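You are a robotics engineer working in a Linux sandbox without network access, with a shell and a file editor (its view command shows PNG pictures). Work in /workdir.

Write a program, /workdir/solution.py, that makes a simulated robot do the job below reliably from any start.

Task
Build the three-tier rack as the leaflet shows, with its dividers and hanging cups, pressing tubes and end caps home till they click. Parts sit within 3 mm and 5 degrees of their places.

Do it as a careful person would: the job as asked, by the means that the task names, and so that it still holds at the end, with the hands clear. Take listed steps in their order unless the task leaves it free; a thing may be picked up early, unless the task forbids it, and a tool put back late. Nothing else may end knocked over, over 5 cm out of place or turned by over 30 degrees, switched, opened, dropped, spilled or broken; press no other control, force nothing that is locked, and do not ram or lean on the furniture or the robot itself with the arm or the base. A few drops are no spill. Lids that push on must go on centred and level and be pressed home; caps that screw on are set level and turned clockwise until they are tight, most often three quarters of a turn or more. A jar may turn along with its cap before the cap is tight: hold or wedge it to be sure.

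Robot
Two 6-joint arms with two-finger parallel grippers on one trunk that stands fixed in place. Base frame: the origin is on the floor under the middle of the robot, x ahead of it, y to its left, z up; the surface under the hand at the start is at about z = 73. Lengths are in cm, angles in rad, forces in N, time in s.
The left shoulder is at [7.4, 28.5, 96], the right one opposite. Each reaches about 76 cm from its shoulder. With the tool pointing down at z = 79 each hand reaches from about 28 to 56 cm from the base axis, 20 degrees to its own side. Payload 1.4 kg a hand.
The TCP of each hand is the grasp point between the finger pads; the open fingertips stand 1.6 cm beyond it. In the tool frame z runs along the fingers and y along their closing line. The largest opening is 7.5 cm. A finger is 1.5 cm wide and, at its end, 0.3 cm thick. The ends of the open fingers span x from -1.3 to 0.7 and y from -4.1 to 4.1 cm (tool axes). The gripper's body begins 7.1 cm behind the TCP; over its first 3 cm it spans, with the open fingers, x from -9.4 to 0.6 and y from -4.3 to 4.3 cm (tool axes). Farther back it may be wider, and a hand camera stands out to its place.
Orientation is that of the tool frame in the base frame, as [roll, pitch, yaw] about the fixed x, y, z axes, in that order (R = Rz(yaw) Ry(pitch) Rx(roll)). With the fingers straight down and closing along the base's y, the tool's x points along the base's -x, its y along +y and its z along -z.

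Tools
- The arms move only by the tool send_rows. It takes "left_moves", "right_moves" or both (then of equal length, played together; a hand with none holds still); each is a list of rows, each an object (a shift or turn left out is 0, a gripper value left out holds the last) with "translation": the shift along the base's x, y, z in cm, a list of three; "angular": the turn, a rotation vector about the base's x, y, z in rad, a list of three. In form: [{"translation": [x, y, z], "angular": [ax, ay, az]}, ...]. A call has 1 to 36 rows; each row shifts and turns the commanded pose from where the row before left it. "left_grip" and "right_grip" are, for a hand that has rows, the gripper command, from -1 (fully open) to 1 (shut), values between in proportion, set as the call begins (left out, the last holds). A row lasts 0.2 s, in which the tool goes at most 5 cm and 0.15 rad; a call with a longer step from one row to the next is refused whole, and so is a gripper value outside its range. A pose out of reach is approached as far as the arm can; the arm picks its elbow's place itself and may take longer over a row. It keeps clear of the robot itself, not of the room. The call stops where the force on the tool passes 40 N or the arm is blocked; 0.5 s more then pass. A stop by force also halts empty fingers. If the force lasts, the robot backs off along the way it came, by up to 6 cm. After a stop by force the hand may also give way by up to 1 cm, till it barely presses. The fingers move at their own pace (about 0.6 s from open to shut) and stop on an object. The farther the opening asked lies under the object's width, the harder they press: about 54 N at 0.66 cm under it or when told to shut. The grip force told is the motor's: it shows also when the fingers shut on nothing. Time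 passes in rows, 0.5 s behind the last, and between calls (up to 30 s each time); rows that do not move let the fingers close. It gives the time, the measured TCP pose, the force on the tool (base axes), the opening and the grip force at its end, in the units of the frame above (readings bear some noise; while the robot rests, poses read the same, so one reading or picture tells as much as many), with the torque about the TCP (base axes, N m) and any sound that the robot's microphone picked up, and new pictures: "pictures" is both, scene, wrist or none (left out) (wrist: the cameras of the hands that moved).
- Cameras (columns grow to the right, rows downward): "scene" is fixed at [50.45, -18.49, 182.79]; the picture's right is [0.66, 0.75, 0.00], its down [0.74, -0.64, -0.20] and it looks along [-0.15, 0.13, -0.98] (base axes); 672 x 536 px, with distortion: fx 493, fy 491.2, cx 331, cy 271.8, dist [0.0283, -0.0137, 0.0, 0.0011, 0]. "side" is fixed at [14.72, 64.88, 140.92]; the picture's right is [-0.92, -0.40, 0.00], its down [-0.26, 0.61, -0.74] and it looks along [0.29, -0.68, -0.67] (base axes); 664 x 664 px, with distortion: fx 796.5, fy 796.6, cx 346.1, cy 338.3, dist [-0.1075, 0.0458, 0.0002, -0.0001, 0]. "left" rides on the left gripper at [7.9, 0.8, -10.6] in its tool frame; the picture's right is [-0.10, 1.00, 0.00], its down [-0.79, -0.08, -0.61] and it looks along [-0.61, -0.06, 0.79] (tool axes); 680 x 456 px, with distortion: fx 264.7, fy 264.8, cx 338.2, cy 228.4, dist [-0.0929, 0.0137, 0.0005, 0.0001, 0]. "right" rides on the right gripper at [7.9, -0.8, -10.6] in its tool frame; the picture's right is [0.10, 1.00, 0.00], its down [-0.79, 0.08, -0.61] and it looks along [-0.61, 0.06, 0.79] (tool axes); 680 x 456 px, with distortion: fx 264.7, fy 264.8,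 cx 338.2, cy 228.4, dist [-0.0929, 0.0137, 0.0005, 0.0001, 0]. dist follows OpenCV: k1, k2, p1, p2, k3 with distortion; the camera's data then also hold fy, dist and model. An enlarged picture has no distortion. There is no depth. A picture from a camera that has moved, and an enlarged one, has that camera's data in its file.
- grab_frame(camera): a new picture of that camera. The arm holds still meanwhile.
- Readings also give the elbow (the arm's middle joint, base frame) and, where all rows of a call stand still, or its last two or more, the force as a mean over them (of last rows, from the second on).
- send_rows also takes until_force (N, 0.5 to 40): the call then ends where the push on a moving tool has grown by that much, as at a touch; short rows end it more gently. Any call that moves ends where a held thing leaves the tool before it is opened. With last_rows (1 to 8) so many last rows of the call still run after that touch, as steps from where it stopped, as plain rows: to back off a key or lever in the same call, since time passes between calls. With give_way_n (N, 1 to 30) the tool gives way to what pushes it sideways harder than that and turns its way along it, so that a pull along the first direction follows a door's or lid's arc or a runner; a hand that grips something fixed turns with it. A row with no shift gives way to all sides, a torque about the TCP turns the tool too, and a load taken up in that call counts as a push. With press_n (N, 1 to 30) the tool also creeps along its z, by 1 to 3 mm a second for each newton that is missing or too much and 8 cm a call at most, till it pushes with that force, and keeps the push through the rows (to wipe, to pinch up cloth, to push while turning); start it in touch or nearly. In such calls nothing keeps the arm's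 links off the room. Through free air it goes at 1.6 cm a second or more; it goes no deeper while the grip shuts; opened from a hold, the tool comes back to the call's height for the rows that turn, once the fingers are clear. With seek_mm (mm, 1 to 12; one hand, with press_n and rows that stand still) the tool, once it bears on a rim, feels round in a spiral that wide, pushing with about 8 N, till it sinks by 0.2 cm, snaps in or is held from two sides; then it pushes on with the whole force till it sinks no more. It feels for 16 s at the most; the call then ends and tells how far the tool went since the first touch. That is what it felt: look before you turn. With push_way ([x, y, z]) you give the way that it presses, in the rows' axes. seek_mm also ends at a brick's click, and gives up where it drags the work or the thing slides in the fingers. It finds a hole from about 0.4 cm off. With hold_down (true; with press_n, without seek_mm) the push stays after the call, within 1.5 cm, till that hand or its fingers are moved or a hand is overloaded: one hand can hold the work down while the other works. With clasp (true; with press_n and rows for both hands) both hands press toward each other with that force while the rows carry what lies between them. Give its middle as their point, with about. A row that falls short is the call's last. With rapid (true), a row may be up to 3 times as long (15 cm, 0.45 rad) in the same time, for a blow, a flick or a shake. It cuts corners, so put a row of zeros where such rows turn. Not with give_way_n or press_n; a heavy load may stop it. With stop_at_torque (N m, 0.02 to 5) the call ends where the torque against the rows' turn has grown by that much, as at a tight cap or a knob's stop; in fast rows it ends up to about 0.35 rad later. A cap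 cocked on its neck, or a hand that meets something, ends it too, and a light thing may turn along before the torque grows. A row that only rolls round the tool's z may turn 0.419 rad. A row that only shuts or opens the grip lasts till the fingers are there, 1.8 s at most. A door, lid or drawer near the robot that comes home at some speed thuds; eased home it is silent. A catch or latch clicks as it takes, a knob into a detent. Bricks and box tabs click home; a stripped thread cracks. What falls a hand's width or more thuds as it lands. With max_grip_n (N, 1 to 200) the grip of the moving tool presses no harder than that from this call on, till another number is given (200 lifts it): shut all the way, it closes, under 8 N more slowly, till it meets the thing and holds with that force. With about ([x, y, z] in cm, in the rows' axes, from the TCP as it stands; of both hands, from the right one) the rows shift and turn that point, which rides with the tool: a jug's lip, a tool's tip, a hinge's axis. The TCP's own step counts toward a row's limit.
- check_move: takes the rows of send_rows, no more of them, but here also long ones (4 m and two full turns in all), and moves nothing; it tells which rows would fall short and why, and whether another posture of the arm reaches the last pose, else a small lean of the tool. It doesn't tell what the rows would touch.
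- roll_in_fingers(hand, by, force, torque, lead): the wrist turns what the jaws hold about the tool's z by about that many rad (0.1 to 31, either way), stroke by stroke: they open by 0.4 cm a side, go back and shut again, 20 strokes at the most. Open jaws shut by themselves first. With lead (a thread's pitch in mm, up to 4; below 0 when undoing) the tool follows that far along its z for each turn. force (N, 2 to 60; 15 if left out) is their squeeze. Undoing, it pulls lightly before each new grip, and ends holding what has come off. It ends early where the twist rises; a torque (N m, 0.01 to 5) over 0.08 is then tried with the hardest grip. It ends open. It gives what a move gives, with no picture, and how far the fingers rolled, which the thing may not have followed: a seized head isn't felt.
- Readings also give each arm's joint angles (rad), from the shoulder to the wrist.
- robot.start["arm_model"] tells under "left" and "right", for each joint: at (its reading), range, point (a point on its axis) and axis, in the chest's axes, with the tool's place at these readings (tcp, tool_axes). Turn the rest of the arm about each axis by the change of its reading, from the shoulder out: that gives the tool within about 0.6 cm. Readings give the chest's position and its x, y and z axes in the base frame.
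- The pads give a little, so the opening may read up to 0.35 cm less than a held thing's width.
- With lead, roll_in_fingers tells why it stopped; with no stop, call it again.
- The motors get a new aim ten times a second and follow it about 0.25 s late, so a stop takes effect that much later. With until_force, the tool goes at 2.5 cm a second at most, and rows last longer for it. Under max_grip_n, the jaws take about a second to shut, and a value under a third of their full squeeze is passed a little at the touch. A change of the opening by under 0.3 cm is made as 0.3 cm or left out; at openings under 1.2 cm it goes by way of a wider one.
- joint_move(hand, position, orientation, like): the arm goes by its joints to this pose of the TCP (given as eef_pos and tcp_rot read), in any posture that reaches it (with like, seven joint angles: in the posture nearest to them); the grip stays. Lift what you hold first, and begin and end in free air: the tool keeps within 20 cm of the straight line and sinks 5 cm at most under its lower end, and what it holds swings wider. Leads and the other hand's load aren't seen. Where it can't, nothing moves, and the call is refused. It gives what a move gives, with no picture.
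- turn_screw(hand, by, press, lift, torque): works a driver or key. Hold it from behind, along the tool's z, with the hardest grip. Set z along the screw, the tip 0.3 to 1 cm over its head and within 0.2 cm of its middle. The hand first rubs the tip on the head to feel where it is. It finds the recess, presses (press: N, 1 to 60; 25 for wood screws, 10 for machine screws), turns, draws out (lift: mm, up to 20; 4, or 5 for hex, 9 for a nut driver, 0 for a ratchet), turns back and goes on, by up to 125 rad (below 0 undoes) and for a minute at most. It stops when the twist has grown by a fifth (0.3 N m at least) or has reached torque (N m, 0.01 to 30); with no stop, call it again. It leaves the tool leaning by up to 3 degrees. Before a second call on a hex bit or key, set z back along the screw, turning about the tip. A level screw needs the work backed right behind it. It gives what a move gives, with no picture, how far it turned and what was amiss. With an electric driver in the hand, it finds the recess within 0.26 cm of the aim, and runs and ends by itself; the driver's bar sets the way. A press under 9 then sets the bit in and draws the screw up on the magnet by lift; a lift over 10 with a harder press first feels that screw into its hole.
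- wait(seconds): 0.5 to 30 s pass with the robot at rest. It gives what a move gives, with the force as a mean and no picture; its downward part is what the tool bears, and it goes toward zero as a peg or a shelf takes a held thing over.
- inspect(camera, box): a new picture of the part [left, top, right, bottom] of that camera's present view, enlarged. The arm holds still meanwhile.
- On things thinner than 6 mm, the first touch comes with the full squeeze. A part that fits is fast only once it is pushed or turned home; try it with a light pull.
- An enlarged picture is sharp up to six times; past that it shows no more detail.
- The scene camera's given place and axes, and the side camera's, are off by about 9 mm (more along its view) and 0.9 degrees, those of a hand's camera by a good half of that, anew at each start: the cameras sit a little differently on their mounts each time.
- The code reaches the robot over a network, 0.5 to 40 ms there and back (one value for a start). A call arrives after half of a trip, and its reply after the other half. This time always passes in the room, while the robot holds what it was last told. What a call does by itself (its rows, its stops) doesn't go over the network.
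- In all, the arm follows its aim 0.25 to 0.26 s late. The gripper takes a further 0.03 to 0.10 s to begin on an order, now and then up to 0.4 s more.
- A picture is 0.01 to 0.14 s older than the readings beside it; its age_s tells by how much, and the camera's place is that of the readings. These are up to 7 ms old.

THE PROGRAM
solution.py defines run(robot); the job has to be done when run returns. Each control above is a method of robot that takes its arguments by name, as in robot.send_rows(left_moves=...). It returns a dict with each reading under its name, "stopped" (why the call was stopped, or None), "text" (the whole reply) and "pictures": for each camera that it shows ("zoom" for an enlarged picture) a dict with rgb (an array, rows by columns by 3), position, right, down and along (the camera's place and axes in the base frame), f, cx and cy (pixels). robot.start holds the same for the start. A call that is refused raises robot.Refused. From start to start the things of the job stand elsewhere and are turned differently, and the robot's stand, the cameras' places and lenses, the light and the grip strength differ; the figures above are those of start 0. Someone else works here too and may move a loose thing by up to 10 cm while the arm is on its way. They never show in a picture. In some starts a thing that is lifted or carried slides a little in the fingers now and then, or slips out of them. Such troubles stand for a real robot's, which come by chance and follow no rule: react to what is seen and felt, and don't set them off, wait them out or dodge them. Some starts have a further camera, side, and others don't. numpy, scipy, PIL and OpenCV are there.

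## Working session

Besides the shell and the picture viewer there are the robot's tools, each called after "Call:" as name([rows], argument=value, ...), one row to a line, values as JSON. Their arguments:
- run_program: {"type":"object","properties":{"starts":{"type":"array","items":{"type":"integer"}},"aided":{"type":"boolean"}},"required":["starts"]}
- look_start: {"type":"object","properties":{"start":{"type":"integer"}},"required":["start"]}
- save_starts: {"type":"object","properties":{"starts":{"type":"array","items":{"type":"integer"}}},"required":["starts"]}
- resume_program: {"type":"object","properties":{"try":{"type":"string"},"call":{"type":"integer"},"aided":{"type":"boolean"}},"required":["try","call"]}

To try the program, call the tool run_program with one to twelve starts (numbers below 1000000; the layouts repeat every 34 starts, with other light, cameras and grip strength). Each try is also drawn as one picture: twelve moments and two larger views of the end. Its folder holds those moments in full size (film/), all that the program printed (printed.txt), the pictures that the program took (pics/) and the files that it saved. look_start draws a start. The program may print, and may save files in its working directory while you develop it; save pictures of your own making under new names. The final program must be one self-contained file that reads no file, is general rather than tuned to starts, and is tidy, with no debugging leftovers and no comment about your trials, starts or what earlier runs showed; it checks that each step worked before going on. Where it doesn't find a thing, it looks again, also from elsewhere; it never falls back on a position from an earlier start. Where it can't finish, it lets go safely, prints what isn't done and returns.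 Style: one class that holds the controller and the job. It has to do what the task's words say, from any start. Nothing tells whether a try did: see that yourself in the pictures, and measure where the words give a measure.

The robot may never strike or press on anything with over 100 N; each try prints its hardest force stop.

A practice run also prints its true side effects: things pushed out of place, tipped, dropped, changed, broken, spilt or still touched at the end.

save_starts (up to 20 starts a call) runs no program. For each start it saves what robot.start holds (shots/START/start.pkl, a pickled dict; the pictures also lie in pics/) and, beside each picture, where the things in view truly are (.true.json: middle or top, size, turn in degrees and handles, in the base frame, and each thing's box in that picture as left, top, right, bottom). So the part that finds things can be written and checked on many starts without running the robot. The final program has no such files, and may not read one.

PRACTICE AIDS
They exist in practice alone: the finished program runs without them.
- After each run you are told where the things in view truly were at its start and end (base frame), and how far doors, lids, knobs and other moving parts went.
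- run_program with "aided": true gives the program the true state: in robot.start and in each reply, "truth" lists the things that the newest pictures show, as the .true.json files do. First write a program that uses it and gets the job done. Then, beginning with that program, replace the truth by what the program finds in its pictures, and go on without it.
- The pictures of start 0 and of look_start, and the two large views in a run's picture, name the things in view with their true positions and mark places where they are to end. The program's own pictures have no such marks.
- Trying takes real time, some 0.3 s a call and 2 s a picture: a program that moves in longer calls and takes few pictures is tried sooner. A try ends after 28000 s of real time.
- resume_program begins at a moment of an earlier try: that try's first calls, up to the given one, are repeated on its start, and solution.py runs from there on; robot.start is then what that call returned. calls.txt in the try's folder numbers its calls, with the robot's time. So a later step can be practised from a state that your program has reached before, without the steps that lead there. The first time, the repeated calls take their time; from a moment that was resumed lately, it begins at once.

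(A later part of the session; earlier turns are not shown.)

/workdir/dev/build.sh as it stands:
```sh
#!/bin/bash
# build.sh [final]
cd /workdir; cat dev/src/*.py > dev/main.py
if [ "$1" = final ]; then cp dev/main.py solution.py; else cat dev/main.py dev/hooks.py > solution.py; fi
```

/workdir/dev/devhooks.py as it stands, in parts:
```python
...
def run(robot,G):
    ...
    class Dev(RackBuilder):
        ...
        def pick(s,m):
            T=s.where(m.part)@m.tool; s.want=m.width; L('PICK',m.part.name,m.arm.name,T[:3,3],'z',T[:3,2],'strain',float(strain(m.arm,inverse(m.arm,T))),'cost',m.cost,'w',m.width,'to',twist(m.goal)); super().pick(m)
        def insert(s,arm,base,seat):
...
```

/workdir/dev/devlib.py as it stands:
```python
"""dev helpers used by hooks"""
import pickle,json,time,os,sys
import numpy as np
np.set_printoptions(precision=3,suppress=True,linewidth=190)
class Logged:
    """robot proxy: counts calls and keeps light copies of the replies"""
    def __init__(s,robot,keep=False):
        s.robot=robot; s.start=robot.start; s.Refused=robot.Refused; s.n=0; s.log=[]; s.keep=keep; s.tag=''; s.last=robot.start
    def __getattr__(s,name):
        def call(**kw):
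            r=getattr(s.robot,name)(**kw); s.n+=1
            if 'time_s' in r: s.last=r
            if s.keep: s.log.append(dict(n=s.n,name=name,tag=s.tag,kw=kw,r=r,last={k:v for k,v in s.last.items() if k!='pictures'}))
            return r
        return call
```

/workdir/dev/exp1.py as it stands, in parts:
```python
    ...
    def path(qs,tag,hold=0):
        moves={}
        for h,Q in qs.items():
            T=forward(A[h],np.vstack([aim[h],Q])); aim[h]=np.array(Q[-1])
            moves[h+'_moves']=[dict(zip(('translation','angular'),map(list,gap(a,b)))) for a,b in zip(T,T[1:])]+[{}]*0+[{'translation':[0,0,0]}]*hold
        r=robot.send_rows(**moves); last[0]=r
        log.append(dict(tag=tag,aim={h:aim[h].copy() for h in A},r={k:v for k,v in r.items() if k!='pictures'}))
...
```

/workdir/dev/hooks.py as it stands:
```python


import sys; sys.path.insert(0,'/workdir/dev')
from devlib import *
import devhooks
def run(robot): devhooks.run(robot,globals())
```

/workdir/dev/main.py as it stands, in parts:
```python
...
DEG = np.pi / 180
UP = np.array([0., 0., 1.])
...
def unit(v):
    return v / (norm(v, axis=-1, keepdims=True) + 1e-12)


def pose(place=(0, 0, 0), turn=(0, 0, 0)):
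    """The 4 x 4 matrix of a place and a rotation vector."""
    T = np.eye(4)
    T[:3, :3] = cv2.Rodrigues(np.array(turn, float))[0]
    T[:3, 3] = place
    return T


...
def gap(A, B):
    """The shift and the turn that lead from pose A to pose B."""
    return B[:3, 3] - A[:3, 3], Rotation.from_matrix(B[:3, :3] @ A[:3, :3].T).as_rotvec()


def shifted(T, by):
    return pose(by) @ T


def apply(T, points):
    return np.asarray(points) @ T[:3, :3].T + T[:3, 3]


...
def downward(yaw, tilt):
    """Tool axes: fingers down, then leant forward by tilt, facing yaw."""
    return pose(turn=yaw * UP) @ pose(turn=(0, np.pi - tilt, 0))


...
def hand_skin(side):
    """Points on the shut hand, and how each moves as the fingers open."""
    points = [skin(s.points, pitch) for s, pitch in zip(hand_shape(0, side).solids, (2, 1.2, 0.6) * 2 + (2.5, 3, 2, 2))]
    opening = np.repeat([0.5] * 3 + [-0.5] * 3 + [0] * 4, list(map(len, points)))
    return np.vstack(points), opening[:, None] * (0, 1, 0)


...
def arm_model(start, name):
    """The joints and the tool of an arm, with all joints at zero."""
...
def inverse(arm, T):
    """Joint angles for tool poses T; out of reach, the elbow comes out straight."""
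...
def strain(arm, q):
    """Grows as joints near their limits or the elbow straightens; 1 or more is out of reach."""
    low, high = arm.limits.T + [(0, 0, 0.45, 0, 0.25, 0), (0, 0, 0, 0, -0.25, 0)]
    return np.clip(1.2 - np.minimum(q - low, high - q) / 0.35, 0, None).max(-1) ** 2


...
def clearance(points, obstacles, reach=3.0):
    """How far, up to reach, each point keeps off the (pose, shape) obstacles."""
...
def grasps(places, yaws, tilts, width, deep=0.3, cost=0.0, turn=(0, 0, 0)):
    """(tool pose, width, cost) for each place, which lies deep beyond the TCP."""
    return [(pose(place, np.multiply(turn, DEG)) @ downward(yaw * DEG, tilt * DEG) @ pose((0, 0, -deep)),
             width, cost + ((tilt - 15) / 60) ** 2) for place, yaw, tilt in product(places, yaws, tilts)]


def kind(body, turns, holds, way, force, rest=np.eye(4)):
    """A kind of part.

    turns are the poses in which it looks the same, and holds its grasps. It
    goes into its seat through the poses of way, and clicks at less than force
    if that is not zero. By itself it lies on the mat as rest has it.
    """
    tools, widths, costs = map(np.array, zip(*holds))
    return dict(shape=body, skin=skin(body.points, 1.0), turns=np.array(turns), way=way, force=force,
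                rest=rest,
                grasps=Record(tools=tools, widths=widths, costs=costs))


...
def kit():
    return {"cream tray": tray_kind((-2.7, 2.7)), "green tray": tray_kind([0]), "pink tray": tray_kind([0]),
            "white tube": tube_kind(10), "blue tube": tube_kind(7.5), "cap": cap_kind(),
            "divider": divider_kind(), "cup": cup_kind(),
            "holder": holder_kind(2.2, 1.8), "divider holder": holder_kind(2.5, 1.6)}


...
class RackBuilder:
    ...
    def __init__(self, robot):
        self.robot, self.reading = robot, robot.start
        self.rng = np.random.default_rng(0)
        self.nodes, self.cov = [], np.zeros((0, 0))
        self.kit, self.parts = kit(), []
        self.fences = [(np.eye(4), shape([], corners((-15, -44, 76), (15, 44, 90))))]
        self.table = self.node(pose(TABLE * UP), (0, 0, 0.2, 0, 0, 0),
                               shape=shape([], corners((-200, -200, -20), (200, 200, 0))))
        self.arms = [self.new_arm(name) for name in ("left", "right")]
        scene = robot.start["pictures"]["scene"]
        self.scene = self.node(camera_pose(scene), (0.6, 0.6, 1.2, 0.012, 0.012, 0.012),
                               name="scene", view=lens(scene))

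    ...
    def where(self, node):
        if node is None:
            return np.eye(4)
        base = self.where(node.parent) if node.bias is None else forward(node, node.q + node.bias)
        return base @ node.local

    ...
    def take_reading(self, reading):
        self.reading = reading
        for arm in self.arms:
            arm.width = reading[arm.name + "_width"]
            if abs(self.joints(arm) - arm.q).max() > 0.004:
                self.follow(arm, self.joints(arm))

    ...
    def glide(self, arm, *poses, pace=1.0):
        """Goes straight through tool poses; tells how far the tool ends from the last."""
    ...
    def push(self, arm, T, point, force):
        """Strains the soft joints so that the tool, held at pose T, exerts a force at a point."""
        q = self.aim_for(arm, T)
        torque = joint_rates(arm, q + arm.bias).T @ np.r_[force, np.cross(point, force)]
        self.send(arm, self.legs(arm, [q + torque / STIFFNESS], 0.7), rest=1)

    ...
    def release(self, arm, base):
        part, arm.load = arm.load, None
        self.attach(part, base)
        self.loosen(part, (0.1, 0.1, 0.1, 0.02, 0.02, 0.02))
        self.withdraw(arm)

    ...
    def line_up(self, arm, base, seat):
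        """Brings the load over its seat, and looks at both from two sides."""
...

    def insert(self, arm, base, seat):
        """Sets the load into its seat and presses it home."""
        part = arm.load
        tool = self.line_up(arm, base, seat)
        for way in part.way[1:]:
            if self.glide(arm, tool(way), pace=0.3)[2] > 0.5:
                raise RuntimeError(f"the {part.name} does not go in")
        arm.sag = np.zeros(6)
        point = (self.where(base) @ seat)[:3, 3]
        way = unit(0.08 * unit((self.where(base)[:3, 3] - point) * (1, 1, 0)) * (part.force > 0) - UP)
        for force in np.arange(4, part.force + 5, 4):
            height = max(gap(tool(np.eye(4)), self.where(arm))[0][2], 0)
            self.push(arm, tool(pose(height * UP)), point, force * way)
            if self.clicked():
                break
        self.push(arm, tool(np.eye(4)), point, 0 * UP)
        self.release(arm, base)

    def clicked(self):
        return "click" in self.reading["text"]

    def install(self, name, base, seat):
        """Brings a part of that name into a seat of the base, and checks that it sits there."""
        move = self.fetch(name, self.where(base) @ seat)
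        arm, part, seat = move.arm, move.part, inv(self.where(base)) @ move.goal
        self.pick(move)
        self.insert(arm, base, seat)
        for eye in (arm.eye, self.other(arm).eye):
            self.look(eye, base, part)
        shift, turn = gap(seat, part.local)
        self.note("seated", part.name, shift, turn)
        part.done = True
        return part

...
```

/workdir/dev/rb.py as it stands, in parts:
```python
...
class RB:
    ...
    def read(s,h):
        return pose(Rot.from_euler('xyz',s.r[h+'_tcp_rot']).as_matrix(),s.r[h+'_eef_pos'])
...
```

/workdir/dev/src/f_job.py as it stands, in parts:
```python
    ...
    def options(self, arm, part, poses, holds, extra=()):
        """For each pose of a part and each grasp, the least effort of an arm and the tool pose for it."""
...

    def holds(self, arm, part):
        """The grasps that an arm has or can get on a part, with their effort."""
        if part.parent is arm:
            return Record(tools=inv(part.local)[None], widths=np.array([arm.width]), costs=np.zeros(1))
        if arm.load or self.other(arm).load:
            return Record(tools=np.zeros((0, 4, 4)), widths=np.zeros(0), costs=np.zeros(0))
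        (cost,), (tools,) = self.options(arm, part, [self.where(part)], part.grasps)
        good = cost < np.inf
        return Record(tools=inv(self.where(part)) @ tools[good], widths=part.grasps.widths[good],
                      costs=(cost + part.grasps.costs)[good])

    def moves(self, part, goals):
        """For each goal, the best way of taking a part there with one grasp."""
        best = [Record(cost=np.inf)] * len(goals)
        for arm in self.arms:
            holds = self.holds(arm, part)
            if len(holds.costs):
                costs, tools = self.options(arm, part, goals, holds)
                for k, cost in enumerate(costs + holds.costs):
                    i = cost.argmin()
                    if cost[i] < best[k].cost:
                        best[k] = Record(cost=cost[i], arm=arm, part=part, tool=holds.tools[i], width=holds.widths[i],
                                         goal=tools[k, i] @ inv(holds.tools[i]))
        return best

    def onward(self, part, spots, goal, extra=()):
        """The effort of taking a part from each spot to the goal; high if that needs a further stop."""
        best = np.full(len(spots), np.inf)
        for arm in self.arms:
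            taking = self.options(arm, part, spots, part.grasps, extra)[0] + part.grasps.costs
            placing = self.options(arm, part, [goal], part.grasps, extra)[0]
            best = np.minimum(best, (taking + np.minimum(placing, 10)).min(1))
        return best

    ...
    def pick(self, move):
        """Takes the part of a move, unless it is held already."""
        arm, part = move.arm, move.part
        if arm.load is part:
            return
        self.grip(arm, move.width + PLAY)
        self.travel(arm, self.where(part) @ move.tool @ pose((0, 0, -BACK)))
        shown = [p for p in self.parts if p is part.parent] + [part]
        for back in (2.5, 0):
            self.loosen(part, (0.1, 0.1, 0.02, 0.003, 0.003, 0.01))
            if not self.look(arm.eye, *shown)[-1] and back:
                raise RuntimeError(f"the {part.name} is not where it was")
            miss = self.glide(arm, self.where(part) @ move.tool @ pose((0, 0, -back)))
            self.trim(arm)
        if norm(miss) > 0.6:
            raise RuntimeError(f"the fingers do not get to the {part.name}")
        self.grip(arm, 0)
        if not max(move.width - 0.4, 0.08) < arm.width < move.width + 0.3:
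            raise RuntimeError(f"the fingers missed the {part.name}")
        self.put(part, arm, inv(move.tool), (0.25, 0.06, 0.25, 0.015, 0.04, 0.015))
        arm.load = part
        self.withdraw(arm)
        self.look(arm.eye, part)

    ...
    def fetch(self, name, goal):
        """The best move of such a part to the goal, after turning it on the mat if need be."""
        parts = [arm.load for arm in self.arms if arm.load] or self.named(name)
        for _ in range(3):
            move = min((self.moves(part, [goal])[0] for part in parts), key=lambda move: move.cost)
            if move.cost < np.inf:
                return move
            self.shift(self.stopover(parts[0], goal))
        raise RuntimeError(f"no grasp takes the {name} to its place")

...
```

```bash
cd /workdir; grep -E "cream" /tmp/fake_start2/log.txt | head -2 | cut -c1-200; cat > dev/t2.py <<'E'
import sys,pickle; sys.path.insert(0,'/workdir/dev'); import numpy as np
from main import *
np.set_printoptions(precision=2,suppress=True,linewidth=170)
st=pickle.load(open('shots/2/start.pkl','rb')); A=arm_model(st,'left'); print(A.limits.T)
for x,y in ((41.5,-6),(39,-6),(39,-4)):
  for z in (102,108):
    for tilt in (40,50,60,70):
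        q=inverse(A,shifted(downward(0,tilt*DEG),(x,y,z))); print(x,y,z,tilt,q,round(float(strain(A,q)),2))
E
python3 dev/t2.py
```

```text
  18    49 PICK cream tray right [ 52.211 -24.593  76.595] z [ 0.168 -0.045 -0.985] strain 0.0 cost 0.179 w 0.25 to [41.5   -6.9   73.6   -0.     0.     1.571]
[[-2.58 -1.54  0.03 -1.54  0.03 -2.06]
 [ 3.02  2.06  3.05  1.54  3.11  2.06]]
41.5 -6 102 40 [0.91 0.66 0.86 1.15 2.1  0.77] 0.02
41.5 -6 102 50 [0.95 0.51 1.17 0.85 2.25 0.74] 0.0
41.5 -6 102 60 [1.   0.41 1.42 0.55 2.38 0.66] 0.0
41.5 -6 102 70 [1.04 0.35 1.65 0.19 2.51 0.52] 0.05
41.5 -6 108 40 [0.91 0.87 0.24 1.56 2.1  0.77] 3.61
41.5 -6 108 50 [0.95 0.6  0.78 1.15 2.25 0.74] 0.13
41.5 -6 108 60 [1.   0.44 1.15 0.8  2.38 0.66] 0.0
41.5 -6 108 70 [1.04 0.33 1.43 0.43 2.51 0.52] 0.05
39 -6 102 40 [0.95 0.58 0.98 1.13 2.12 0.82] 0.0
39 -6 102 50 [1.   0.46 1.25 0.86 2.27 0.79] 0.0
39 -6 102 60 [1.05 0.37 1.48 0.58 2.42 0.71] 0.0
39 -6 102 70 [1.09 0.31 1.69 0.24 2.55 0.58] 0.11
39 -6 108 40 [0.95 0.85 0.24 1.6  2.12 0.82] 3.61
39 -6 108 50 [1.   0.53 0.89 1.15 2.27 0.79] 0.01
39 -6 108 60 [1.05 0.39 1.21 0.83 2.42 0.71] 0.0
39 -6 108 70 [1.09 0.29 1.47 0.47 2.55 0.58] 0.11
39 -4 102 40 [0.92 0.49 1.12 1.06 2.11 0.79] 0.0
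39 -4 102 50 [0.97 0.38 1.36 0.81 2.26 0.76] 0.0
39 -4 102 60 [1.02 0.3  1.58 0.53 2.4  0.69] 0.0
39 -4 102 70 [1.06 0.24 1.78 0.19 2.54 0.55] 0.08
39 -4 108 40 [0.92 0.63 0.64 1.4  2.11 0.79] 0.65
39 -4 108 50 [0.97 0.44 1.04 1.08 2.26 0.76] 0.0
39 -4 108 60 [1.02 0.31 1.32 0.77 2.4  0.69] 0.0
39 -4 108 70 [1.06 0.22 1.57 0.42 2.54 0.55] 0.08
```

```bash
cd /workdir; python3 - <<'E'
p='/workdir/dev/src/f_job.py'
s=open(p).read()
s=s.replace('''        for _ in range(3):
            move = min((self.moves(part, [goal])[0] for part in parts), key=lambda move: move.cost)
            if move.cost < np.inf:
                return move
''','''        parts.sort(key=lambda part: norm(self.where(part)[:2, 3] - self.where(self.base)[:2, 3]))
        for _ in range(3):
            for part in parts:
                move, = self.moves(part, [goal])
                if move.cost < np.inf:
                    return move
''')
open(p,'w').write(s)
E
dev/build.sh; for n in 2 4; do python3 dev/fake.py $n; done
```

```text
ERR the left arm does not reach that far
cpu 3.9270505905151367 sim 599.9000000000011
done
cpu 11.486026287078857 sim 921.9999999999997
```

```bash
cd /workdir; python3 - <<'E'
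p='/workdir/dev/src/f_job.py'
s=open(p).read()
a=s.index('    def holds(self'); b=s.index('    def onward(self')
s=s[:a]+'''    def holds(self, arm, part):
        """The grasps that an arm has or can get on a part, with their effort and their present tool poses."""
        if part.parent is arm:
            return Record(tools=inv(part.local)[None], widths=np.array([arm.width]), costs=np.zeros(1),
                          starts=[self.where(arm)])
        (cost,), (starts,) = self.options(arm, part, [self.where(part)], part.grasps)
        good = cost < np.inf
        return Record(tools=part.grasps.tools[good], widths=part.grasps.widths[good],
                      costs=(cost + part.grasps.costs)[good], starts=starts[good])

    def moves(self, part, goals):
        """For each goal, the best way of taking a part there with one grasp."""
        best = [Record(cost=np.inf)] * len(goals)
        for arm in [part.parent] if part.parent.bias is not None else self.arms:
            holds = self.holds(arm, part)
            if len(holds.costs) == 0:
                continue
            costs, tools = self.options(arm, part, goals, holds)
            for k, cost in enumerate(costs + holds.costs):
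                i = cost.argmin()
                if cost[i] < best[k].cost:
                    best[k] = Record(cost=cost[i], arm=arm, part=part, tool=holds.tools[i], width=holds.widths[i],
                                     start=inv(self.where(part)) @ holds.starts[i],
                                     goal=tools[k, i] @ inv(holds.tools[i]))
        return best

'''+s[b:]
s=s.replace("self.where(part) @ move.tool @ pose","self.where(part) @ move.start @ pose")
open(p,'w').write(s)
E
sed -i 's/T=s.where(m.part)@m.tool/T=s.where(m.part)@m.start/' dev/devhooks.py; dev/build.sh; for n in 2; do python3 dev/fake.py $n; done
```

```text
done
cpu 9.796247005462646 sim 895.1999999999996
```

Call:
run_program(starts=[0,2,7])

```text
start 0: the program ran to its end; ended at 107 s after 67 calls; force stops 0; side effects: rack cup1 is still touched; picture: runs/015_start0/film.png
truly, at the start (base frame, cm): cream rack tray middle [40.4, -12.4, 75.4], turned -42.0 degrees; green rack tray middle [24.6, 18.8, 75.4], turned 71.0 degrees; pink rack tray middle [27.0, -38.8, 75.4], turned 88.0 degrees; yellow tray divider middle [40.5, 29.9, 76.2], turned -90.0 degrees; yellow tray divider middle [40.5, 25.3, 76.2], turned -90.0 degrees; yellow tray divider middle [40.5, 20.7, 76.2], turned -90.0 degrees; yellow tray divider middle [40.5, 16.1, 76.2], turned -90.0 degrees; purple hanging cup middle [23.9, -1.9, 76.0], turned -170.0 degrees; purple hanging cup middle [18.7, -14.0, 76.0], turned -1.0 degrees; long white tube middle [51.0, 29.9, 80.2], turned -90.0 degrees; long white tube middle [51.0, 25.3, 80.2], turned -90.0 degrees; long white tube middle [51.0, 20.7, 80.2], turned -90.0 degrees; long white tube middle [51.0, 16.1, 80.2], turned -90.0 degrees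; short blue tube middle [51.0, -28.1, 79.0], turned -90.0 degrees; short blue tube middle [51.0, -32.7, 79.0], turned -90.0 degrees; short blue tube middle [51.0, -37.3, 79.0], turned -90.0 degrees
truly, at the end (base frame, cm): cream rack tray middle [40.4, -12.4, 75.4], turned -42.0 degrees; green rack tray middle [24.6, 18.8, 75.4], turned 71.0 degrees; pink rack tray middle [27.0, -38.8, 75.4], turned 88.0 degrees; yellow tray divider middle [40.5, 29.9, 76.2], turned -90.0 degrees; yellow tray divider middle [40.5, 25.3, 76.2], turned -90.0 degrees; yellow tray divider middle [40.5, 20.7, 76.2], turned -90.0 degrees; yellow tray divider middle [40.5, 16.1, 76.2], turned -90.0 degrees; purple hanging cup middle [48.8, -3.9, 76.0], turned -115.0 degrees; purple hanging cup middle [17.9, -13.5, 76.0], turned 0.0 degrees; long white tube middle [51.0, 29.9, 80.2], turned -90.0 degrees; long white tube middle [51.0, 25.3, 80.2], turned -90.0 degrees; long white tube middle [51.0, 20.7, 80.2], turned -90.0 degrees; long white tube middle [51.0, 16.1, 80.2], turned -90.0 degrees; short blue tube middle [51.0, -28.2, 79.0], turned -90.0 degrees; short blue tube middle [51.0, -32.7, 79.0], turned -90.0 degrees; short blue tube middle [51.0, -37.2, 79.0], turned -90.0 degrees
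ERR the fingers do not get to the cup

start 2: the program ran to its end; ended at 205 s after 147 calls; force stops 0; side effects: rack long3 is still touched; picture: runs/015_start2/film.png
truly, at the start (base frame, cm): cream rack tray middle [54.3, -17.0, 75.4], turned 75.0 degrees; green rack tray middle [41.5, 18.0, 75.4], turned -90.0 degrees; pink rack tray middle [41.5, -40.0, 75.4], turned -90.0 degrees; yellow tray divider middle [55.5, 24.9, 76.2], turned -90.0 degrees; yellow tray divider middle [55.5, 20.3, 76.2], turned -90.0 degrees; yellow tray divider middle [55.5, 15.7, 76.2], turned -90.0 degrees; yellow tray divider middle [55.5, 11.1, 76.2], turned -90.0 degrees; purple hanging cup middle [36.8, -14.0, 76.0], turned -76.0 degrees; purple hanging cup middle [35.7, -24.7, 76.0], turned 119.0 degrees; long white tube middle [66.0, 24.9, 80.2], turned -90.0 degrees; long white tube middle [66.0, 20.3, 80.2], turned -90.0 degrees; long white tube middle [66.0, 15.7, 80.2], turned -90.0 degrees; long white tube middle [66.0, 11.1, 80.2], turned -90.0 degrees; short blue tube middle [66.0, -33.1, 79.0], turned -90.0 degrees; short blue tube middle [66.0, -37.7, 79.0], turned -90.0 degrees; short blue tube middle [66.0, -42.3, 79.0], turned -90.0 degrees
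truly, at the end (base frame, cm): cream rack tray middle [40.6, -5.6, 78.6], turned 90.0 degrees; green rack tray middle [41.5, 18.0, 75.4], turned -90.0 degrees; pink rack tray middle [41.5, -40.0, 75.4], turned -90.0 degrees; yellow tray divider middle [55.5, 24.9, 76.2], turned -90.0 degrees; yellow tray divider middle [55.5, 20.3, 76.2], turned -90.0 degrees; yellow tray divider middle [40.7, -8.4, 79.0], turned -90.0 degrees; yellow tray divider middle [40.6, -3.0, 79.3], turned -90.0 degrees; purple hanging cup middle [64.9, -24.3, 76.0], turned -64.0 degrees; purple hanging cup middle [35.7, -24.7, 76.0], turned 119.0 degrees; long white tube middle [66.0, 24.9, 80.2], turned -91.0 degrees; long white tube middle [65.9, 20.3, 80.2], turned -91.0 degrees; long white tube middle [65.9, 15.7, 80.2], turned -91.0 degrees; long white tube middle [44.8, -14.9, 84.6], turned -179.0 degrees; short blue tube middle [66.0, -33.1, 79.0], turned -90.0 degrees; short blue tube middle [66.0, -37.7, 79.0], turned -90.0 degrees; short blue tube middle [66.0, -42.3, 79.0], turned -90.0 degrees
ERR the white tube or its seat does not show

start 7: the program ran to its end; ended at 117 s after 59 calls; force stops 0; side effects: none; picture: runs/015_start7/film.png
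truly, at the start (base frame, cm): cream rack tray middle [50.8, 0.0, 75.4], turned -98.0 degrees; green rack tray middle [32.0, 28.4, 75.4], turned -90.0 degrees; pink rack tray middle [31.7, -36.8, 75.4], turned -78.0 degrees; yellow tray divider middle [46.0, 35.2, 76.2], turned -90.0 degrees; yellow tray divider middle [46.0, 30.6, 76.2], turned -90.0 degrees; yellow tray divider middle [46.0, 26.0, 76.2], turned -90.0 degrees; yellow tray divider middle [45.9, 21.4, 76.2], turned -90.0 degrees; purple hanging cup middle [25.9, 4.1, 76.0], turned -170.0 degrees; purple hanging cup middle [28.3, -11.1, 76.0], turned 112.0 degrees; long white tube middle [56.5, 35.1, 80.2], turned -90.0 degrees; long white tube middle [56.5, 30.5, 80.2], turned -90.0 degrees; long white tube middle [56.5, 25.9, 80.2], turned -90.0 degrees; long white tube middle [56.4, 21.3, 80.2], turned -90.0 degrees; short blue tube middle [56.1, -22.9, 79.0], turned -90.0 degrees; short blue tube middle [56.1, -27.5, 79.0], turned -90.0 degrees; short blue tube middle [56.1, -32.1, 79.0], turned -90.0 degrees
truly, at the end (base frame, cm): cream rack tray middle [50.8, 0.0, 75.4], turned -98.0 degrees; green rack tray middle [32.0, 28.4, 75.4], turned -90.0 degrees; pink rack tray middle [31.7, -36.8, 75.4], turned -78.0 degrees; yellow tray divider middle [46.0, 35.2, 76.2], turned -90.0 degrees; yellow tray divider middle [46.0, 30.6, 76.2], turned -90.0 degrees; yellow tray divider middle [46.0, 26.0, 76.2], turned -90.0 degrees; yellow tray divider middle [45.9, 21.4, 76.2], turned -90.0 degrees; purple hanging cup middle [37.9, -19.6, 76.0], turned 6.0 degrees; purple hanging cup middle [27.8, -20.5, 76.0], turned 110.0 degrees; long white tube middle [56.5, 35.1, 80.2], turned -90.0 degrees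; long white tube middle [56.5, 30.5, 80.2], turned -90.0 degrees; long white tube middle [56.5, 25.9, 80.2], turned -90.0 degrees; long white tube middle [56.4, 21.3, 80.2], turned -90.0 degrees; short blue tube middle [56.1, -22.9, 79.0], turned -90.0 degrees; short blue tube middle [56.1, -27.5, 79.0], turned -90.0 degrees; short blue tube middle [56.1, -32.1, 79.0], turned -90.0 degrees
ERR the cup is not where it was
```

```bash
cd /workdir; sed -n '/PICK cup right/,/TROUBLE/p' runs/015_start0/log.txt | head -16 | cut -c1-170; echo; sed -n '/PICK divider/,$p' runs/015_start2/log.txt | cut -c1-150 | head -150
```

```text
  31    58 PICK cup right [ 18.216 -15.924  77.761] z [-0.5    0.009 -0.866] strain 0.0 cost 1.431 w 0.25 to [ 28.082 -20.68   73.501   0.      0.     -0.316]
  32    59   grip right 2.25 -> 2.2 0.0
  34    63    fit right cup n 383 q 0.69 s 1.9 blur 9.8 [-0.326  0.31  -0.122  0.002  0.     0.01 ]
  34    63    fitW right cup n 383 q 0.68 s 0.8 blur 31.4 [-0.318  0.31  -0.125  0.002 -0.002  0.012]
  35    65   glide right miss [-0.075  0.045  0.164] F [-2. -1.  0.] dq [-4. 11. -4. -1. -2. -1.]
  36    65    fit right cup n 334 q 0.62 s 1.4 blur 5.2 [ 0.065 -0.037  0.136  0.002 -0.     0.003]
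  36    65    fitW right cup n 362 q 0.61 s 1.0 blur 30.4 [ 0.062 -0.018  0.126  0.005  0.001  0.005]
  37    67   glide right miss [0.754 0.158 1.481] F [ 6. -1. 12.] dq [ 12.  44.  29. -67.   3.   9.]
  37    67 TROUBLE the fingers do not get to the cup
  41    73 PICK cup right [ 18.12  -15.803  77.794] z [-0.5    0.003 -0.866] strain 0.0 cost 1.487 w 0.25 to [ 26.267 -22.387  73.531  -0.      0.     -0.031]
  42    74   grip right 2.25 -> 2.2 0.1
  45    83    fit right cup n 383 q 0.78 s 2.3 blur 6.4 [-0.354  0.166  0.064  0.004  0.001  0.001]
  45    83    fitW right cup n 383 q 0.77 s 0.8 blur 30.8 [-0.346  0.178  0.06   0.006 -0.001  0.001]
  46    84   glide right miss [ 0.002 -0.035  0.126] F [-0. -1.  0.] dq [ 1.  5. -0. -4. -3. -0.]
  47    84    fit right cup n 363 q 0.59 s 0.9 blur 5.2 [ 0.012  0.055  0.02   0.005  0.001 -0.   ]
  47    84    fitW right cup n 358 q 0.58 s 0.6 blur 30.4 [ 0.004  0.06   0.031  0.007  0.002 -0.   ]

  48    70 PICK divider left [55.397 11.1   77.334] z [ 0.342 -0.    -0.94 ] strain 0.0 cost 0.375 w 0.4 to [41.476 -4.192 73.887  0.     0.001 -1.569
  49    72   grip left 2.4 -> 2.42 0.1
  51    75    fit left divider holder n 187 q 0.93 s 1.8 blur 6.1 [-0.237  0.092 -0.207  0.002  0.008  0.003]
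  51    75    fit left divider n 174 q 0.98 s 0.5 blur 3.3 [ 0.014  0.025  0.007  0.    -0.003  0.003]
  52    76   glide left miss [ 0.033 -0.107  0.201] F [-3.  0. -0.] dq [ -3.  -2.  12. -11.  -3.   1.]
  53    76    fit left divider holder n 180 q 0.89 s 0.5 blur 2.2 [-0.029 -0.011 -0.012  0.001  0.001 -0.   ]
  53    76    fit left divider n 173 q 0.98 s 0.2 blur 2.9 [ 0.009  0.014  0.001 -0.001 -0.001  0.001]
  54    78   glide left miss [-0.072  0.041 -0.065] F [-2.  1.  0.] dq [-2.  2.  3. -5. -1. -1.]
  55    79   grip left 0 -> 0.31 54.4
  56    80   glide left miss [-0.388  0.003 -0.645] F [ 0.  0. -1.] dq [ -2.  -2. -20.  11.   2.   0.]
  57    80    fit left divider n 131 q 0.58 s 1.5 blur 4.7 [-0.039  0.074  0.039 -0.023  0.001  0.019]
  57    80    fitW left divider n 128 q 0.55 s 3.8 blur 13.9 [ 0.543 -0.512  0.311 -0.142 -0.108 -0.097]
  57    80 INSERT divider left [41.243 -4.217 77.147] z [ 0.363 -0.006 -0.932] strain 0.0
  60    90   grip right 7.5 -> 7.48 0.1
  62    96    fit left cream tray n 785 q 0.75 s 0.9 blur 5.4 [-0.001  0.064  0.109  0.002  0.003 -0.002]
  62    96    fitW left cream tray n 785 q 0.74 s 0.6 blur 19.1 [-0.006  0.092  0.097  0.004  0.002 -0.002]
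  62    96    fit left divider n 119 q 0.86 s 1.1 blur 1.4 [ 0.041 -0.03   0.088  0.006 -0.003 -0.005]
  63    96    fit right cream tray n 725 q 0.80 s 1.5 blur 5.6 [-0.286 -0.005 -0.031 -0.004  0.005  0.004]
  63    96    fitW right cream tray n 725 q 0.80 s 0.7 blur 20.0 [-0.3    0.009 -0.04  -0.004  0.005  0.004]
  63    96    fit right divider n 175 q 0.83 s 0.5 blur 2.9 [-0.01  -0.044  0.081  0.005 -0.002  0.001]
  64    98   glide left miss [-0.109  0.071  0.122] F [ 0. -1. -0.] dq [  0.  10. -12.   6.   3.   1.]
  65    98    fit left cream tray n 777 q 0.77 s 0.3 blur 1.6 [-0.01   0.002 -0.006 -0.     0.001  0.   ]
  65    98    fitW left cream tray n 777 q 0.74 s 0.1 blur 17.7 [-0.011  0.013 -0.008  0.     0.001  0.001]
  65    98    fit left divider n 121 q 0.87 s 0.3 blur 0.6 [ 0.007 -0.002  0.002  0.    -0.001 -0.   ]
  66    98    fit right cream tray n 662 q 0.78 s 0.3 blur 1.8 [-0.001  0.01   0.001 -0.     0.     0.   ]
  66    98    fitW right cream tray n 662 q 0.78 s 0.1 blur 21.2 [-0.008  0.018 -0.004 -0.     0.001  0.001]
  66    98    fit right divider n 173 q 0.88 s 0.5 blur 0.8 [ 0.01  -0.005  0.012  0.    -0.001 -0.001]
  67   100   glide left miss [ 0.05  -0.08   0.118] F [-0.  0.  0.] dq [ 1.  6.  1. -7.  5. -3.]
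  68   101   glide left miss [ 0.203  0.034 -0.315] F [ 1. -2.  0.] dq [ 4. -3. -3.  6.  4.  2.]
  69   103   glide left miss [ 0.085 -0.022  0.016] F [-1.  1.  0.] dq [ -3.   4.  -2.  -1. -11.  -2.]
  70   106   glide left miss [-0.089  0.01   0.079] F [-0. -1.  1.] dq [ -4.   4.   2. -14.  -9.  -6.]
  71   107   push 4.0 at [-0.243 -0.004 -0.407] z 76.858 F [-1.  1.  2.] {}
  72   108   push 0.0 at [-0.155 -0.038 -0.07 ] z 76.916 F [ 1. -2.  1.] {}
  73   109   grip left 2.31 -> 2.31 0.1
  74   111   glide left miss [-0.13  -0.034 -0.19 ] F [ 2. -1. -0.] dq [-1. -1. -5.  5.  3.  2.]
  75   111    fit left cream tray n 781 q 0.77 s 0.9 blur 3.3 [ 0.08  -0.102  0.037 -0.001  0.    -0.   ]
  75   111    fitW left cream tray n 781 q 0.77 s 0.4 blur 17.7 [ 0.081 -0.112  0.043 -0.002  0.002  0.001]
  75   111    fit left divider n 164 q 0.96 s 0.7 blur 2.9 [ 0.02   0.04   0.067 -0.005 -0.001 -0.006]
  76   111    fit right cream tray n 794 q 0.81 s 0.6 blur 1.9 [-0.004 -0.03  -0.014 -0.    -0.     0.001]
  76   111    fit right divider n 158 q 0.92 s 0.8 blur 2.4 [ 0.011 -0.009  0.037  0.005 -0.004  0.002]
  76   111 seated divider [ 0.006 -0.078  0.006] [-0.006 -0.002 -0.004]
  76   111 PICK divider left [55.293 15.743 77.332] z [ 0.499  0.002 -0.866] strain 0.0 cost 0.436 w 0.4 to [41.519 -9.552 73.903  0.001  0.003 -1.569
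  77   112   grip left 2.4 -> 2.31 0.1
  79   114    fit left divider holder n 228 q 0.90 s 1.7 blur 4.4 [-0.035  0.129 -0.211  0.001  0.003  0.002]
  79   114    fit left divider n 136 q 0.99 s 0.6 blur 3.5 [ 0.048  0.018  0.01  -0.     0.002  0.003]
  80   116   glide left miss [-0.167 -0.019  0.131] F [-2.  0.  1.] dq [-2.  7. -6. -2. -4. -2.]
  81   116    fit left divider holder n 220 q 0.91 s 0.5 blur 2.2 [-0.015 -0.027 -0.03   0.001  0.    -0.   ]
  81   116    fit left divider n 171 q 0.96 s 0.6 blur 3.0 [ 0.021  0.006  0.006 -0.001 -0.003  0.001]
  82   118   glide left miss [-0.105 -0.096  0.086] F [-2.  0.  0.] dq [-5. 11. -9. -4. -3. -5.]
  83   118   grip left 0 -> 0.31 53.7
  84   120   glide left miss [-0.182 -0.011 -0.529] F [-0.  0. -1.] dq [  0. -12.   3.  -5.   4.   0.]
  85   120    fit left divider n 110 q 0.66 s 2.8 blur 4.9 [-0.18  -0.046 -0.253 -0.008  0.004 -0.019]
  85   120    fitW left divider n 127 q 0.85 s 0.7 blur 14.9 [ 0.007 -0.346  0.034 -0.01  -0.007  0.007]
  85   120 INSERT divider left [41.69  -9.598 77.123] z [ 0.507  0.005 -0.862] strain 0.0
  90   139    fit left cream tray n 716 q 0.84 s 1.3 blur 4.7 [-0.018  0.03   0.194  0.     0.002  0.003]
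  90   139    fit left divider n 130 q 0.80 s 0.2 blur 1.3 [-0.001  0.001 -0.021 -0.002 -0.    -0.   ]
  91   139    fit right cream tray n 492 q 0.85 s 2.0 blur 5.7 [-0.163 -0.408 -0.051 -0.007 -0.005 -0.001]
  91   139    fit right divider n 156 q 0.87 s 1.8 blur 3.2 [-0.001  0.216 -0.147 -0.003  0.003 -0.   ]
  92   140   glide left miss [-0.003 -0.023  0.141] F [1. 1. 0.] dq [  2.  -1.  10. -12.   8.   4.]
  93   140    fit left cream tray n 740 q 0.81 s 1.1 blur 1.8 [ 0.044 -0.062  0.006 -0.001  0.001 -0.001]
  93   140    fit left divider n 132 q 0.80 s 0.3 blur 0.5 [-0.004 -0.002 -0.    -0.     0.     0.001]
  93   140    fitW left divider n 83 q 0.39 s 1.3 blur 8.4 [ 0.061  0.121 -0.043  0.006 -0.034 -0.038]
  94   140    fit right cream tray n 453 q 0.84 s 0.4 blur 1.8 [ 0.011 -0.021 -0.004 -0.001 -0.001 -0.   ]
  94   140    fit right divider n 155 q 0.83 s 0.7 blur 0.9 [-0.01   0.023 -0.011  0.001 -0.001 -0.   ]
  95   142   glide left miss [ 0.068 -0.014  0.062] F [-1. -0.  1.] dq [  3.   0.   9. -10.   6.  -1.]
  96   144   glide left miss [ 0.152 -0.117 -0.138] F [ 2. -3. -1.] dq [ 1. -7. 13. -5.  1. -2.]
  97   146   glide left miss [ 0.124 -0.034  0.171] F [-2.  2. -0.] dq [-2.  9. -9. 10. -9.  1.]
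  98   148   glide left miss [-0.016  0.013  0.031] F [-0. -0. -0.] dq [-2.  6. -5.  2. -5. -1.]
  99   149   push 4.0 at [-0.168  0.089 -0.373] z 77.139 F [ 0. -2.  5.] {}
 100   150   push 0.0 at [-0.095 -0.061  0.017] z 77.298 F [ 3. -6.  0.] {}
 101   151   grip left 2.31 -> 2.31 0.0
 102   153   glide left miss [-0.103  0.041 -0.463] F [ 1. -2. -0.] dq [-0. -5. -9. 10.  2. -1.]
 103   153    fit left cream tray n 773 q 0.82 s 0.8 blur 3.1 [ 0.034 -0.031  0.078 -0.001  0.002 -0.001]
 103   153    fit left divider n 159 q 0.95 s 0.6 blur 2.7 [-0.025  0.019  0.067 -0.003  0.001  0.001]
 104   153    fit right cream tray n 664 q 0.88 s 1.3 blur 1.8 [ 0.    -0.073 -0.005 -0.001  0.001 -0.001]
 104   153    fit right divider n 134 q 0.80 s 0.4 blur 2.2 [ 0.002  0.046 -0.024  0.001  0.001  0.   ]
 104   153    fitW right divider n 181 q 0.88 s 1.2 blur 9.9 [-0.229  0.198 -0.062 -0.002  0.037  0.007]
 104   153 seated divider [-0.205  0.135 -0.028] [-0.006  0.036  0.005]
 104   153 PICK white tube left [65.778 11.041 83.447] z [ 0.74   0.198 -0.643] strain 0.0 cost 0.5 w 1.6 to [ 45.465 -15.822  77.074   0.      0.003 
 105   155   grip left 3.6 -> 3.61 0.0
 107   158    fit left holder n 283 q 0.88 s 1.9 blur 5.6 [-0.261  0.354  0.014  0.004  0.002  0.006]
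 107   158    fit left white tube n 222 q 0.95 s 0.4 blur 2.4 [-0.018 -0.013 -0.     0.001 -0.002  0.   ]
 108   160   glide left miss [-0.13  -0.172  0.138] F [-3.  1.  0.] dq [-5.  1.  2. -6. -7. -5.]
 109   160    fit left holder n 279 q 0.91 s 0.5 blur 2.9 [-0.037  0.008 -0.004  0.001  0.001  0.001]
 109   160    fit left white tube n 208 q 0.94 s 0.3 blur 2.2 [ 0.002 -0.003 -0.003  0.    -0.002  0.   ]
 110   161   glide left miss [ 0.014 -0.052 -0.   ] F [-3.  1.  0.] dq [ -7.  -2.   8.  -8. -14.  -9.]
 111   162   grip left 0 -> 1.47 53.5
 112   163   glide left miss [-0.136 -0.077 -0.962] F [-0. -0. -0.] dq [ -2. -17.   1.   2.   0.   0.]
 113   163    fit left white tube n 203 q 0.86 s 0.4 blur 4.7 [-0.029  0.004  0.01   0.003 -0.003  0.   ]
 113   163 INSERT white tube left [ 45.449 -15.722  85.262] z [ 0.195 -0.738 -0.646] strain 0.0
 115   169    fit left cream tray n 254 q 0.81 s 2.1 blur 5.4 [ 0.423  0.005  0.115  0.    -0.006 -0.001]
 115   169    fit left white tube n 192 q 0.92 s 0.6 blur 1.8 [ 0.008 -0.002 -0.002  0.001  0.01  -0.   ]
 116   169    fit right cream tray n 675 q 0.80 s 0.6 blur 1.5 [-0.042  0.001  0.03  -0.     0.001 -0.001]
 116   169    fit right white tube n 192 q 0.80 s 1.0 blur 1.2 [ 0.059  0.003  0.016 -0.003  0.001 -0.001]
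 116   169    fitW right white tube n 188 q 0.79 s 0.4 blur 8.1 [ 0.115 -0.032  0.035 -0.012 -0.011  0.   ]
 117   170   glide left miss [-0.018  0.138 -0.314] F [1. 1. 0.] dq [ 0. -1. -7.  3. -6.  1.]
 118   170    fit left cream tray n 254 q 0.80 s 0.7 blur 2.2 [ 0.036  0.035  0.003 -0.    -0.001  0.001]
 118   170    fitW left cream tray n 254 q 0.80 s 0.3 blur 22.1 [ 0.044  0.039 -0.011 -0.002 -0.002  0.   ]
 118   170    fit left white tube n 191 q 0.88 s 0.3 blur 0.5 [-0.002 -0.002  0.005  0.     0.002 -0.   ]
 119   170    fit right cream tray n 653 q 0.79 s 0.5 blur 1.2 [-0.023 -0.01   0.008 -0.     0.001 -0.001]
 119   170    fitW right cream tray n 652 q 0.81 s 0.2 blur 13.8 [-0.07  -0.006 -0.009  0.001  0.002 -0.002]
 119   170    fit right white tube n 220 q 0.79 s 0.4 blur 0.9 [ 0.009 -0.008 -0.011 -0.001  0.    -0.   ]
 119   170    fitW right white tube n 205 q 0.76 s 1.9 blur 8.9 [ 1.176 -0.489  0.05  -0.044 -0.107 -0.003]
 120   172   glide left miss [ 0.167 -0.081  0.654] F [1. 1. 2.] dq [  1.   2.  14. -19.  -6.   2.]
 120   172 TROUBLE the white tube does not go in
 121   174   glide left miss [-0.098  0.113 -0.713] F [-1.  1. -2.] dq [ 0. -8. -9.  5. -1.  1.]
 122   175   grip right 9.48 -> 7.48 0.2
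 123   177   glide right miss [-0.168  0.148  0.041] F [-0.  1. -0.] dq [ -2.   9. -11.   7.   1.  -2.]
 123   177 PICK white tube left [ 45.505 -15.729  89.814] z [ 0.194 -0.743 -0.641] strain 0.0 cost 0.04 w 1.45 to [ 45.469 -16.031  77.1    -0.001   0
 123   177 INSERT white tube left [ 45.435 -15.761  85.273] z [ 0.197 -0.748 -0.634] strain 0.0
 126   183    fit left cream tray n 248 q 0.77 s 0.6 blur 3.9 [ 0.052  0.028  0.044 -0.    -0.001 -0.   ]
 126   183    fitW left cream tray n 248 q 0.77 s 0.4 blur 22.8 [ 0.059  0.034  0.027 -0.001 -0.003 -0.001]
 126   183    fit left white tube n 190 q 0.91 s 0.6 blur 1.8 [-0.012 -0.026  0.009 -0.002  0.005 -0.   ]
 127   183    fit right cream tray n 785 q 0.83 s 0.8 blur 3.5 [-0.086  0.008 -0.092 -0.001  0.002  0.001]
 127   183    fit right white tube n 167 q 0.66 s 0.4 blur 1.0 [ 0.     0.001 -0.014 -0.    -0.003 -0.   ]
 127   183    fitW right white tube n 194 q 0.58 s 0.9 blur 7.8 [ 0.121 -0.081  0.013 -0.     0.025 -0.002]
 128   185   glide left miss [-0.049  0.006  0.258] F [-1.  1.  0.] dq [ -1.   3.   6. -13.  -3.   0.]
 129   185    fit left cream tray n 265 q 0.74 s 0.3 blur 2.0 [ 0.026 -0.004 -0.012  0.    -0.001 -0.   ]
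 129   185    fitW left cream tray n 266 q 0.73 s 0.2 blur 21.9 [ 0.038  0.006 -0.026 -0.    -0.001 -0.001]
 129   185    fit left white tube n 190 q 0.91 s 0.3 blur 0.5 [ 0.001 -0.001 -0.001 -0.001  0.001 -0.   ]
 130   185    fit right cream tray n 785 q 0.83 s 0.8 blur 0.9 [-0.007  0.037  0.014  0.     0.001  0.   ]
 130   185    fit right white tube n 168 q 0.60 s 0.1 blur 0.7 [-0.005 -0.     0.004  0.    -0.     0.   ]
 130   185    fitW right white tube n 172 q 0.59 s 2.7 blur 8.2 [-0.069 -0.6   -0.95  -0.04   0.008 -0.001]
 131   187   glide left miss [-0.016 -0.006  0.425] F [ 0. -0.  2.] dq [ -2.  11.  10. -23.  -6.  -0.]
 132   188   push 4.0 at [-0.091  0.291 -1.082] z 85.195 F [ 1. -1.  2.] {}
 133   190   TEXT heard: snap
 133   190   push 8.0 at [-0.168  0.353 -0.338] z 84.913 F [-2.  2.  8.] {'heard': 'snap'}
 134   191   push 12.0 at [-0.382  0.514 -0.642] z 84.609 F [ 0.  0. 12.] {}
 135   193   TEXT stops so far: 1
 135   193   TEXT stopped in row 4 (left hand): the arm was blocked; the commanded pose is now the measured one
 135   193 TROUBLE the left arm was stopped: stopped in row 4 (left hand): the arm was blocked; the commanded pose is now the measured one
 136   195   TEXT stops so far: 1
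 136   195   glide left miss [-0.873  0.961 -2.378] F [-0. -0. -2.] dq [  0. -22. -15. -40.  -5.   2.]
 137   195   TEXT stops so far: 1
 137   195   grip right 9.48 -> 7.48 0.1
 138   197   TEXT stops so far: 1
 138   197   glide right miss [ 0.012 -0.087 -0.276] F [ 0. -0.  0.] dq [ 8. -3. -6.  6. 10.  9.]
 138   197 PICK white tube left [ 44.651 -14.769  86.945] z [ 0.167 -0.717 -0.677] strain 0.0 cost 0.04 w 1.45 to [ 45.509 -16.039  77.082  -0.001   0
 138   197 INSERT white tube left [ 45.476 -15.766  85.252] z [ 0.199 -0.748 -0.633] strain 0.0
 139   198   TEXT stops so far: 1
 140   198    fit left cream tray n 236 q 0.17 s 2.1 blur 4.0 [ 0.161 -0.3    0.051 -0.003 -0.001 -0.006]
 140   198    fitW left cream tray n 276 q 0.27 s 4.1 blur 21.0 [ 1.365 -2.907  0.094 -0.005 -0.005  0.066]
 140   198    fit left white tube n 190 q 0.81 s 0.3 blur 2.0 [ 0.032 -0.012  0.008 -0.001 -0.002 -0.   ]
 141   198    fit right cream tray n 780 q 0.12 s 1.4 blur 2.9 [-0.21  -0.005  0.13   0.001  0.003  0.002]
 141   198    fitW right cream tray n 724 q 0.39 s 3.9 blur 12.8 [-2.351  1.695  0.278  0.011  0.001 -0.032]
 141   198    fit right white tube n 194 q 0.36 s 0.9 blur 2.8 [ 0.107 -0.013 -0.038 -0.     0.006 -0.001]
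 141   198    fitW right white tube n 195 q 0.41 s 1.6 blur 8.7 [0.096 0.542 0.447 0.034 0.01  0.002]
 141   198 TROUBLE the white tube or its seat does not show
 142   200   TEXT stops so far: 1
 142   200   glide left miss [-0.644  0.777 -2.201] F [-1.  0. -3.] dq [ -1. -27.  -5. -38. -11.   2.]
```

```bash
cd /workdir
python3 - <<'E'
p='/workdir/dev/src/d_parts.py'
s=open(p).read()
s=s.replace('''    tools, widths, costs = map(np.array, zip(*holds))
''','''    points, opening = hand_skin(1)
    holds = [(tool, width, cost) for tool, width, cost in holds
             if clearance(apply(tool, points + opening * (width + 1.2)), [(np.eye(4), body)]).min() > 0.3]
    tools, widths, costs = map(np.array, zip(*holds))
''')
open(p,'w').write(s)
p='/workdir/dev/src/e_core.py'
s=open(p).read()
s=s.replace('''        self.reading = reading
        for arm''','''        self.reading = reading
        self.clicked |= any(sound in str(reading.get("heard")) for sound in ("snap", "click"))
        for arm''')
s=s.replace("self.robot, self.reading = robot, robot.start","self.robot, self.reading, self.clicked = robot, robot.start, False")
open(p,'w').write(s)
p='/workdir/dev/src/f_job.py'
s=open(p).read()
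a=s.index('    def insert(self'); b=s.index('    def install(self')
s=s[:a]+'''    def insert(self, arm, base, seat):
        """Sets the load into its seat and presses it home."""
        part = arm.load
        tool = self.line_up(arm, base, seat)
        self.clicked = False
        for way in part.way[1:]:
            if self.glide(arm, tool(way), pace=0.3)[2] > 0.5 and way is not part.way[-1]:
                raise RuntimeError(f"the {part.name} does not go in")
        arm.sag = np.zeros(6)
        point = (self.where(base) @ seat)[:3, 3]
        way = unit(0.08 * unit((self.where(base)[:3, 3] - point) * (1, 1, 0)) * (part.force > 0) - UP)

        def height():
            return max(gap(tool(np.eye(4)), self.where(arm))[0][2], 0)

        for force in np.arange(3, part.force + 4, 2.5):
            self.push(arm, tool(pose(height() * UP)), point, force * way)
            if self.clicked or height() > 0.8 and force > 5:
                break
        home = self.clicked or height() < 0.5
        self.push(arm, tool(pose(height() * UP)), point, 0 * UP)
        if not home:
            raise RuntimeError(f"the {part.name} does not go in")
        self.release(arm, base)

'''+s[b:]
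open(p,'w').write(s)
E
dev/build.sh; cat > dev/t3.py <<'E'
import sys; sys.path.insert(0,'/workdir/dev'); import numpy as np
from main import *
for k,v in kit().items():
    if 'grasps' in v:
        g=v['grasps']; print(k,len(g.costs),' '.join('%.1f:%d'%(w,round(np.degrees(np.arctan2(T[2,0]*-1,-T[2,2])))) for T,w in zip(g.tools,g.widths)))
E
python3 dev/t3.py
```

```text
cream tray 30 0.2:-10 0.2:0 0.2:10 0.2:20 0.2:30 0.2:40 0.2:50 0.2:-10 0.2:0 0.2:10 0.2:20 0.2:30 0.2:40 0.2:50 0.2:-20 0.2:-10 0.2:0 0.2:10 0.2:20 0.2:30 0.2:40 0.2:50 0.2:-20 0.2:-10 0.2:0 0.2:10 0.2:20 0.2:30 0.2:40 0.2:50
green tray 14 0.2:-10 0.2:0 0.2:10 0.2:20 0.2:30 0.2:40 0.2:50 0.2:-10 0.2:0 0.2:10 0.2:20 0.2:30 0.2:40 0.2:50
pink tray 14 0.2:-10 0.2:0 0.2:10 0.2:20 0.2:30 0.2:40 0.2:50 0.2:-10 0.2:0 0.2:10 0.2:20 0.2:30 0.2:40 0.2:50
white tube 54 1.6:-60 1.6:-50 1.6:-40 1.6:-30 1.6:-20 1.6:-10 1.6:0 1.6:10 1.6:20 1.6:30 1.6:40 1.6:50 1.6:60 1.6:70 1.6:80 1.6:90 1.6:-90 1.6:-80 1.6:-70 1.6:-60 1.6:-50 1.6:-40 1.6:-30 1.6:-20 1.6:-10 1.6:0 1.6:10 1.6:20 1.6:30 1.6:40 1.6:50 1.6:60 1.6:70 1.6:80 1.6:90 1.6:-90 1.6:-80 1.6:-70 1.6:-60 1.6:-50 1.6:-40 1.6:-30 1.6:-20 1.6:-10 1.6:0 1.6:10 1.6:20 1.6:30 1.6:40 1.6:50 1.6:60 1.6:70 1.6:80 1.6:90
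blue tube 54 1.6:-60 1.6:-50 1.6:-40 1.6:-30 1.6:-20 1.6:-10 1.6:0 1.6:10 1.6:20 1.6:30 1.6:40 1.6:50 1.6:60 1.6:70 1.6:80 1.6:90 1.6:-90 1.6:-80 1.6:-70 1.6:-60 1.6:-50 1.6:-40 1.6:-30 1.6:-20 1.6:-10 1.6:0 1.6:10 1.6:20 1.6:30 1.6:40 1.6:50 1.6:60 1.6:70 1.6:80 1.6:90 1.6:-90 1.6:-80 1.6:-70 1.6:-60 1.6:-50 1.6:-40 1.6:-30 1.6:-20 1.6:-10 1.6:0 1.6:10 1.6:20 1.6:30 1.6:40 1.6:50 1.6:60 1.6:70 1.6:80 1.6:90
cap 15 2.1:-50 2.1:-40 2.1:-30 2.1:-20 2.1:-10 2.1:0 2.1:10 2.1:20 2.1:30 2.1:40 2.1:50 2.1:60 2.1:70 2.1:80 2.1:90
divider 15 0.4:-30 0.4:-20 0.4:-10 0.4:0 0.4:10 0.4:20 0.4:30 0.4:40 0.4:50 0.4:60 0.4:20 0.4:30 0.4:40 0.4:50 0.4:60
cup 30 5.0:-30 5.0:-20 5.0:-10 5.0:0 5.0:10 5.0:20 5.0:30 5.0:40 5.0:50 5.0:60 5.0:-30 5.0:-20 5.0:-10 5.0:0 5.0:10 5.0:20 5.0:30 5.0:40 5.0:50 5.0:60 0.2:-10 0.2:0 0.2:10 0.2:20 0.2:30 0.2:-10 0.2:0 0.2:10 0.2:20 0.2:30
```

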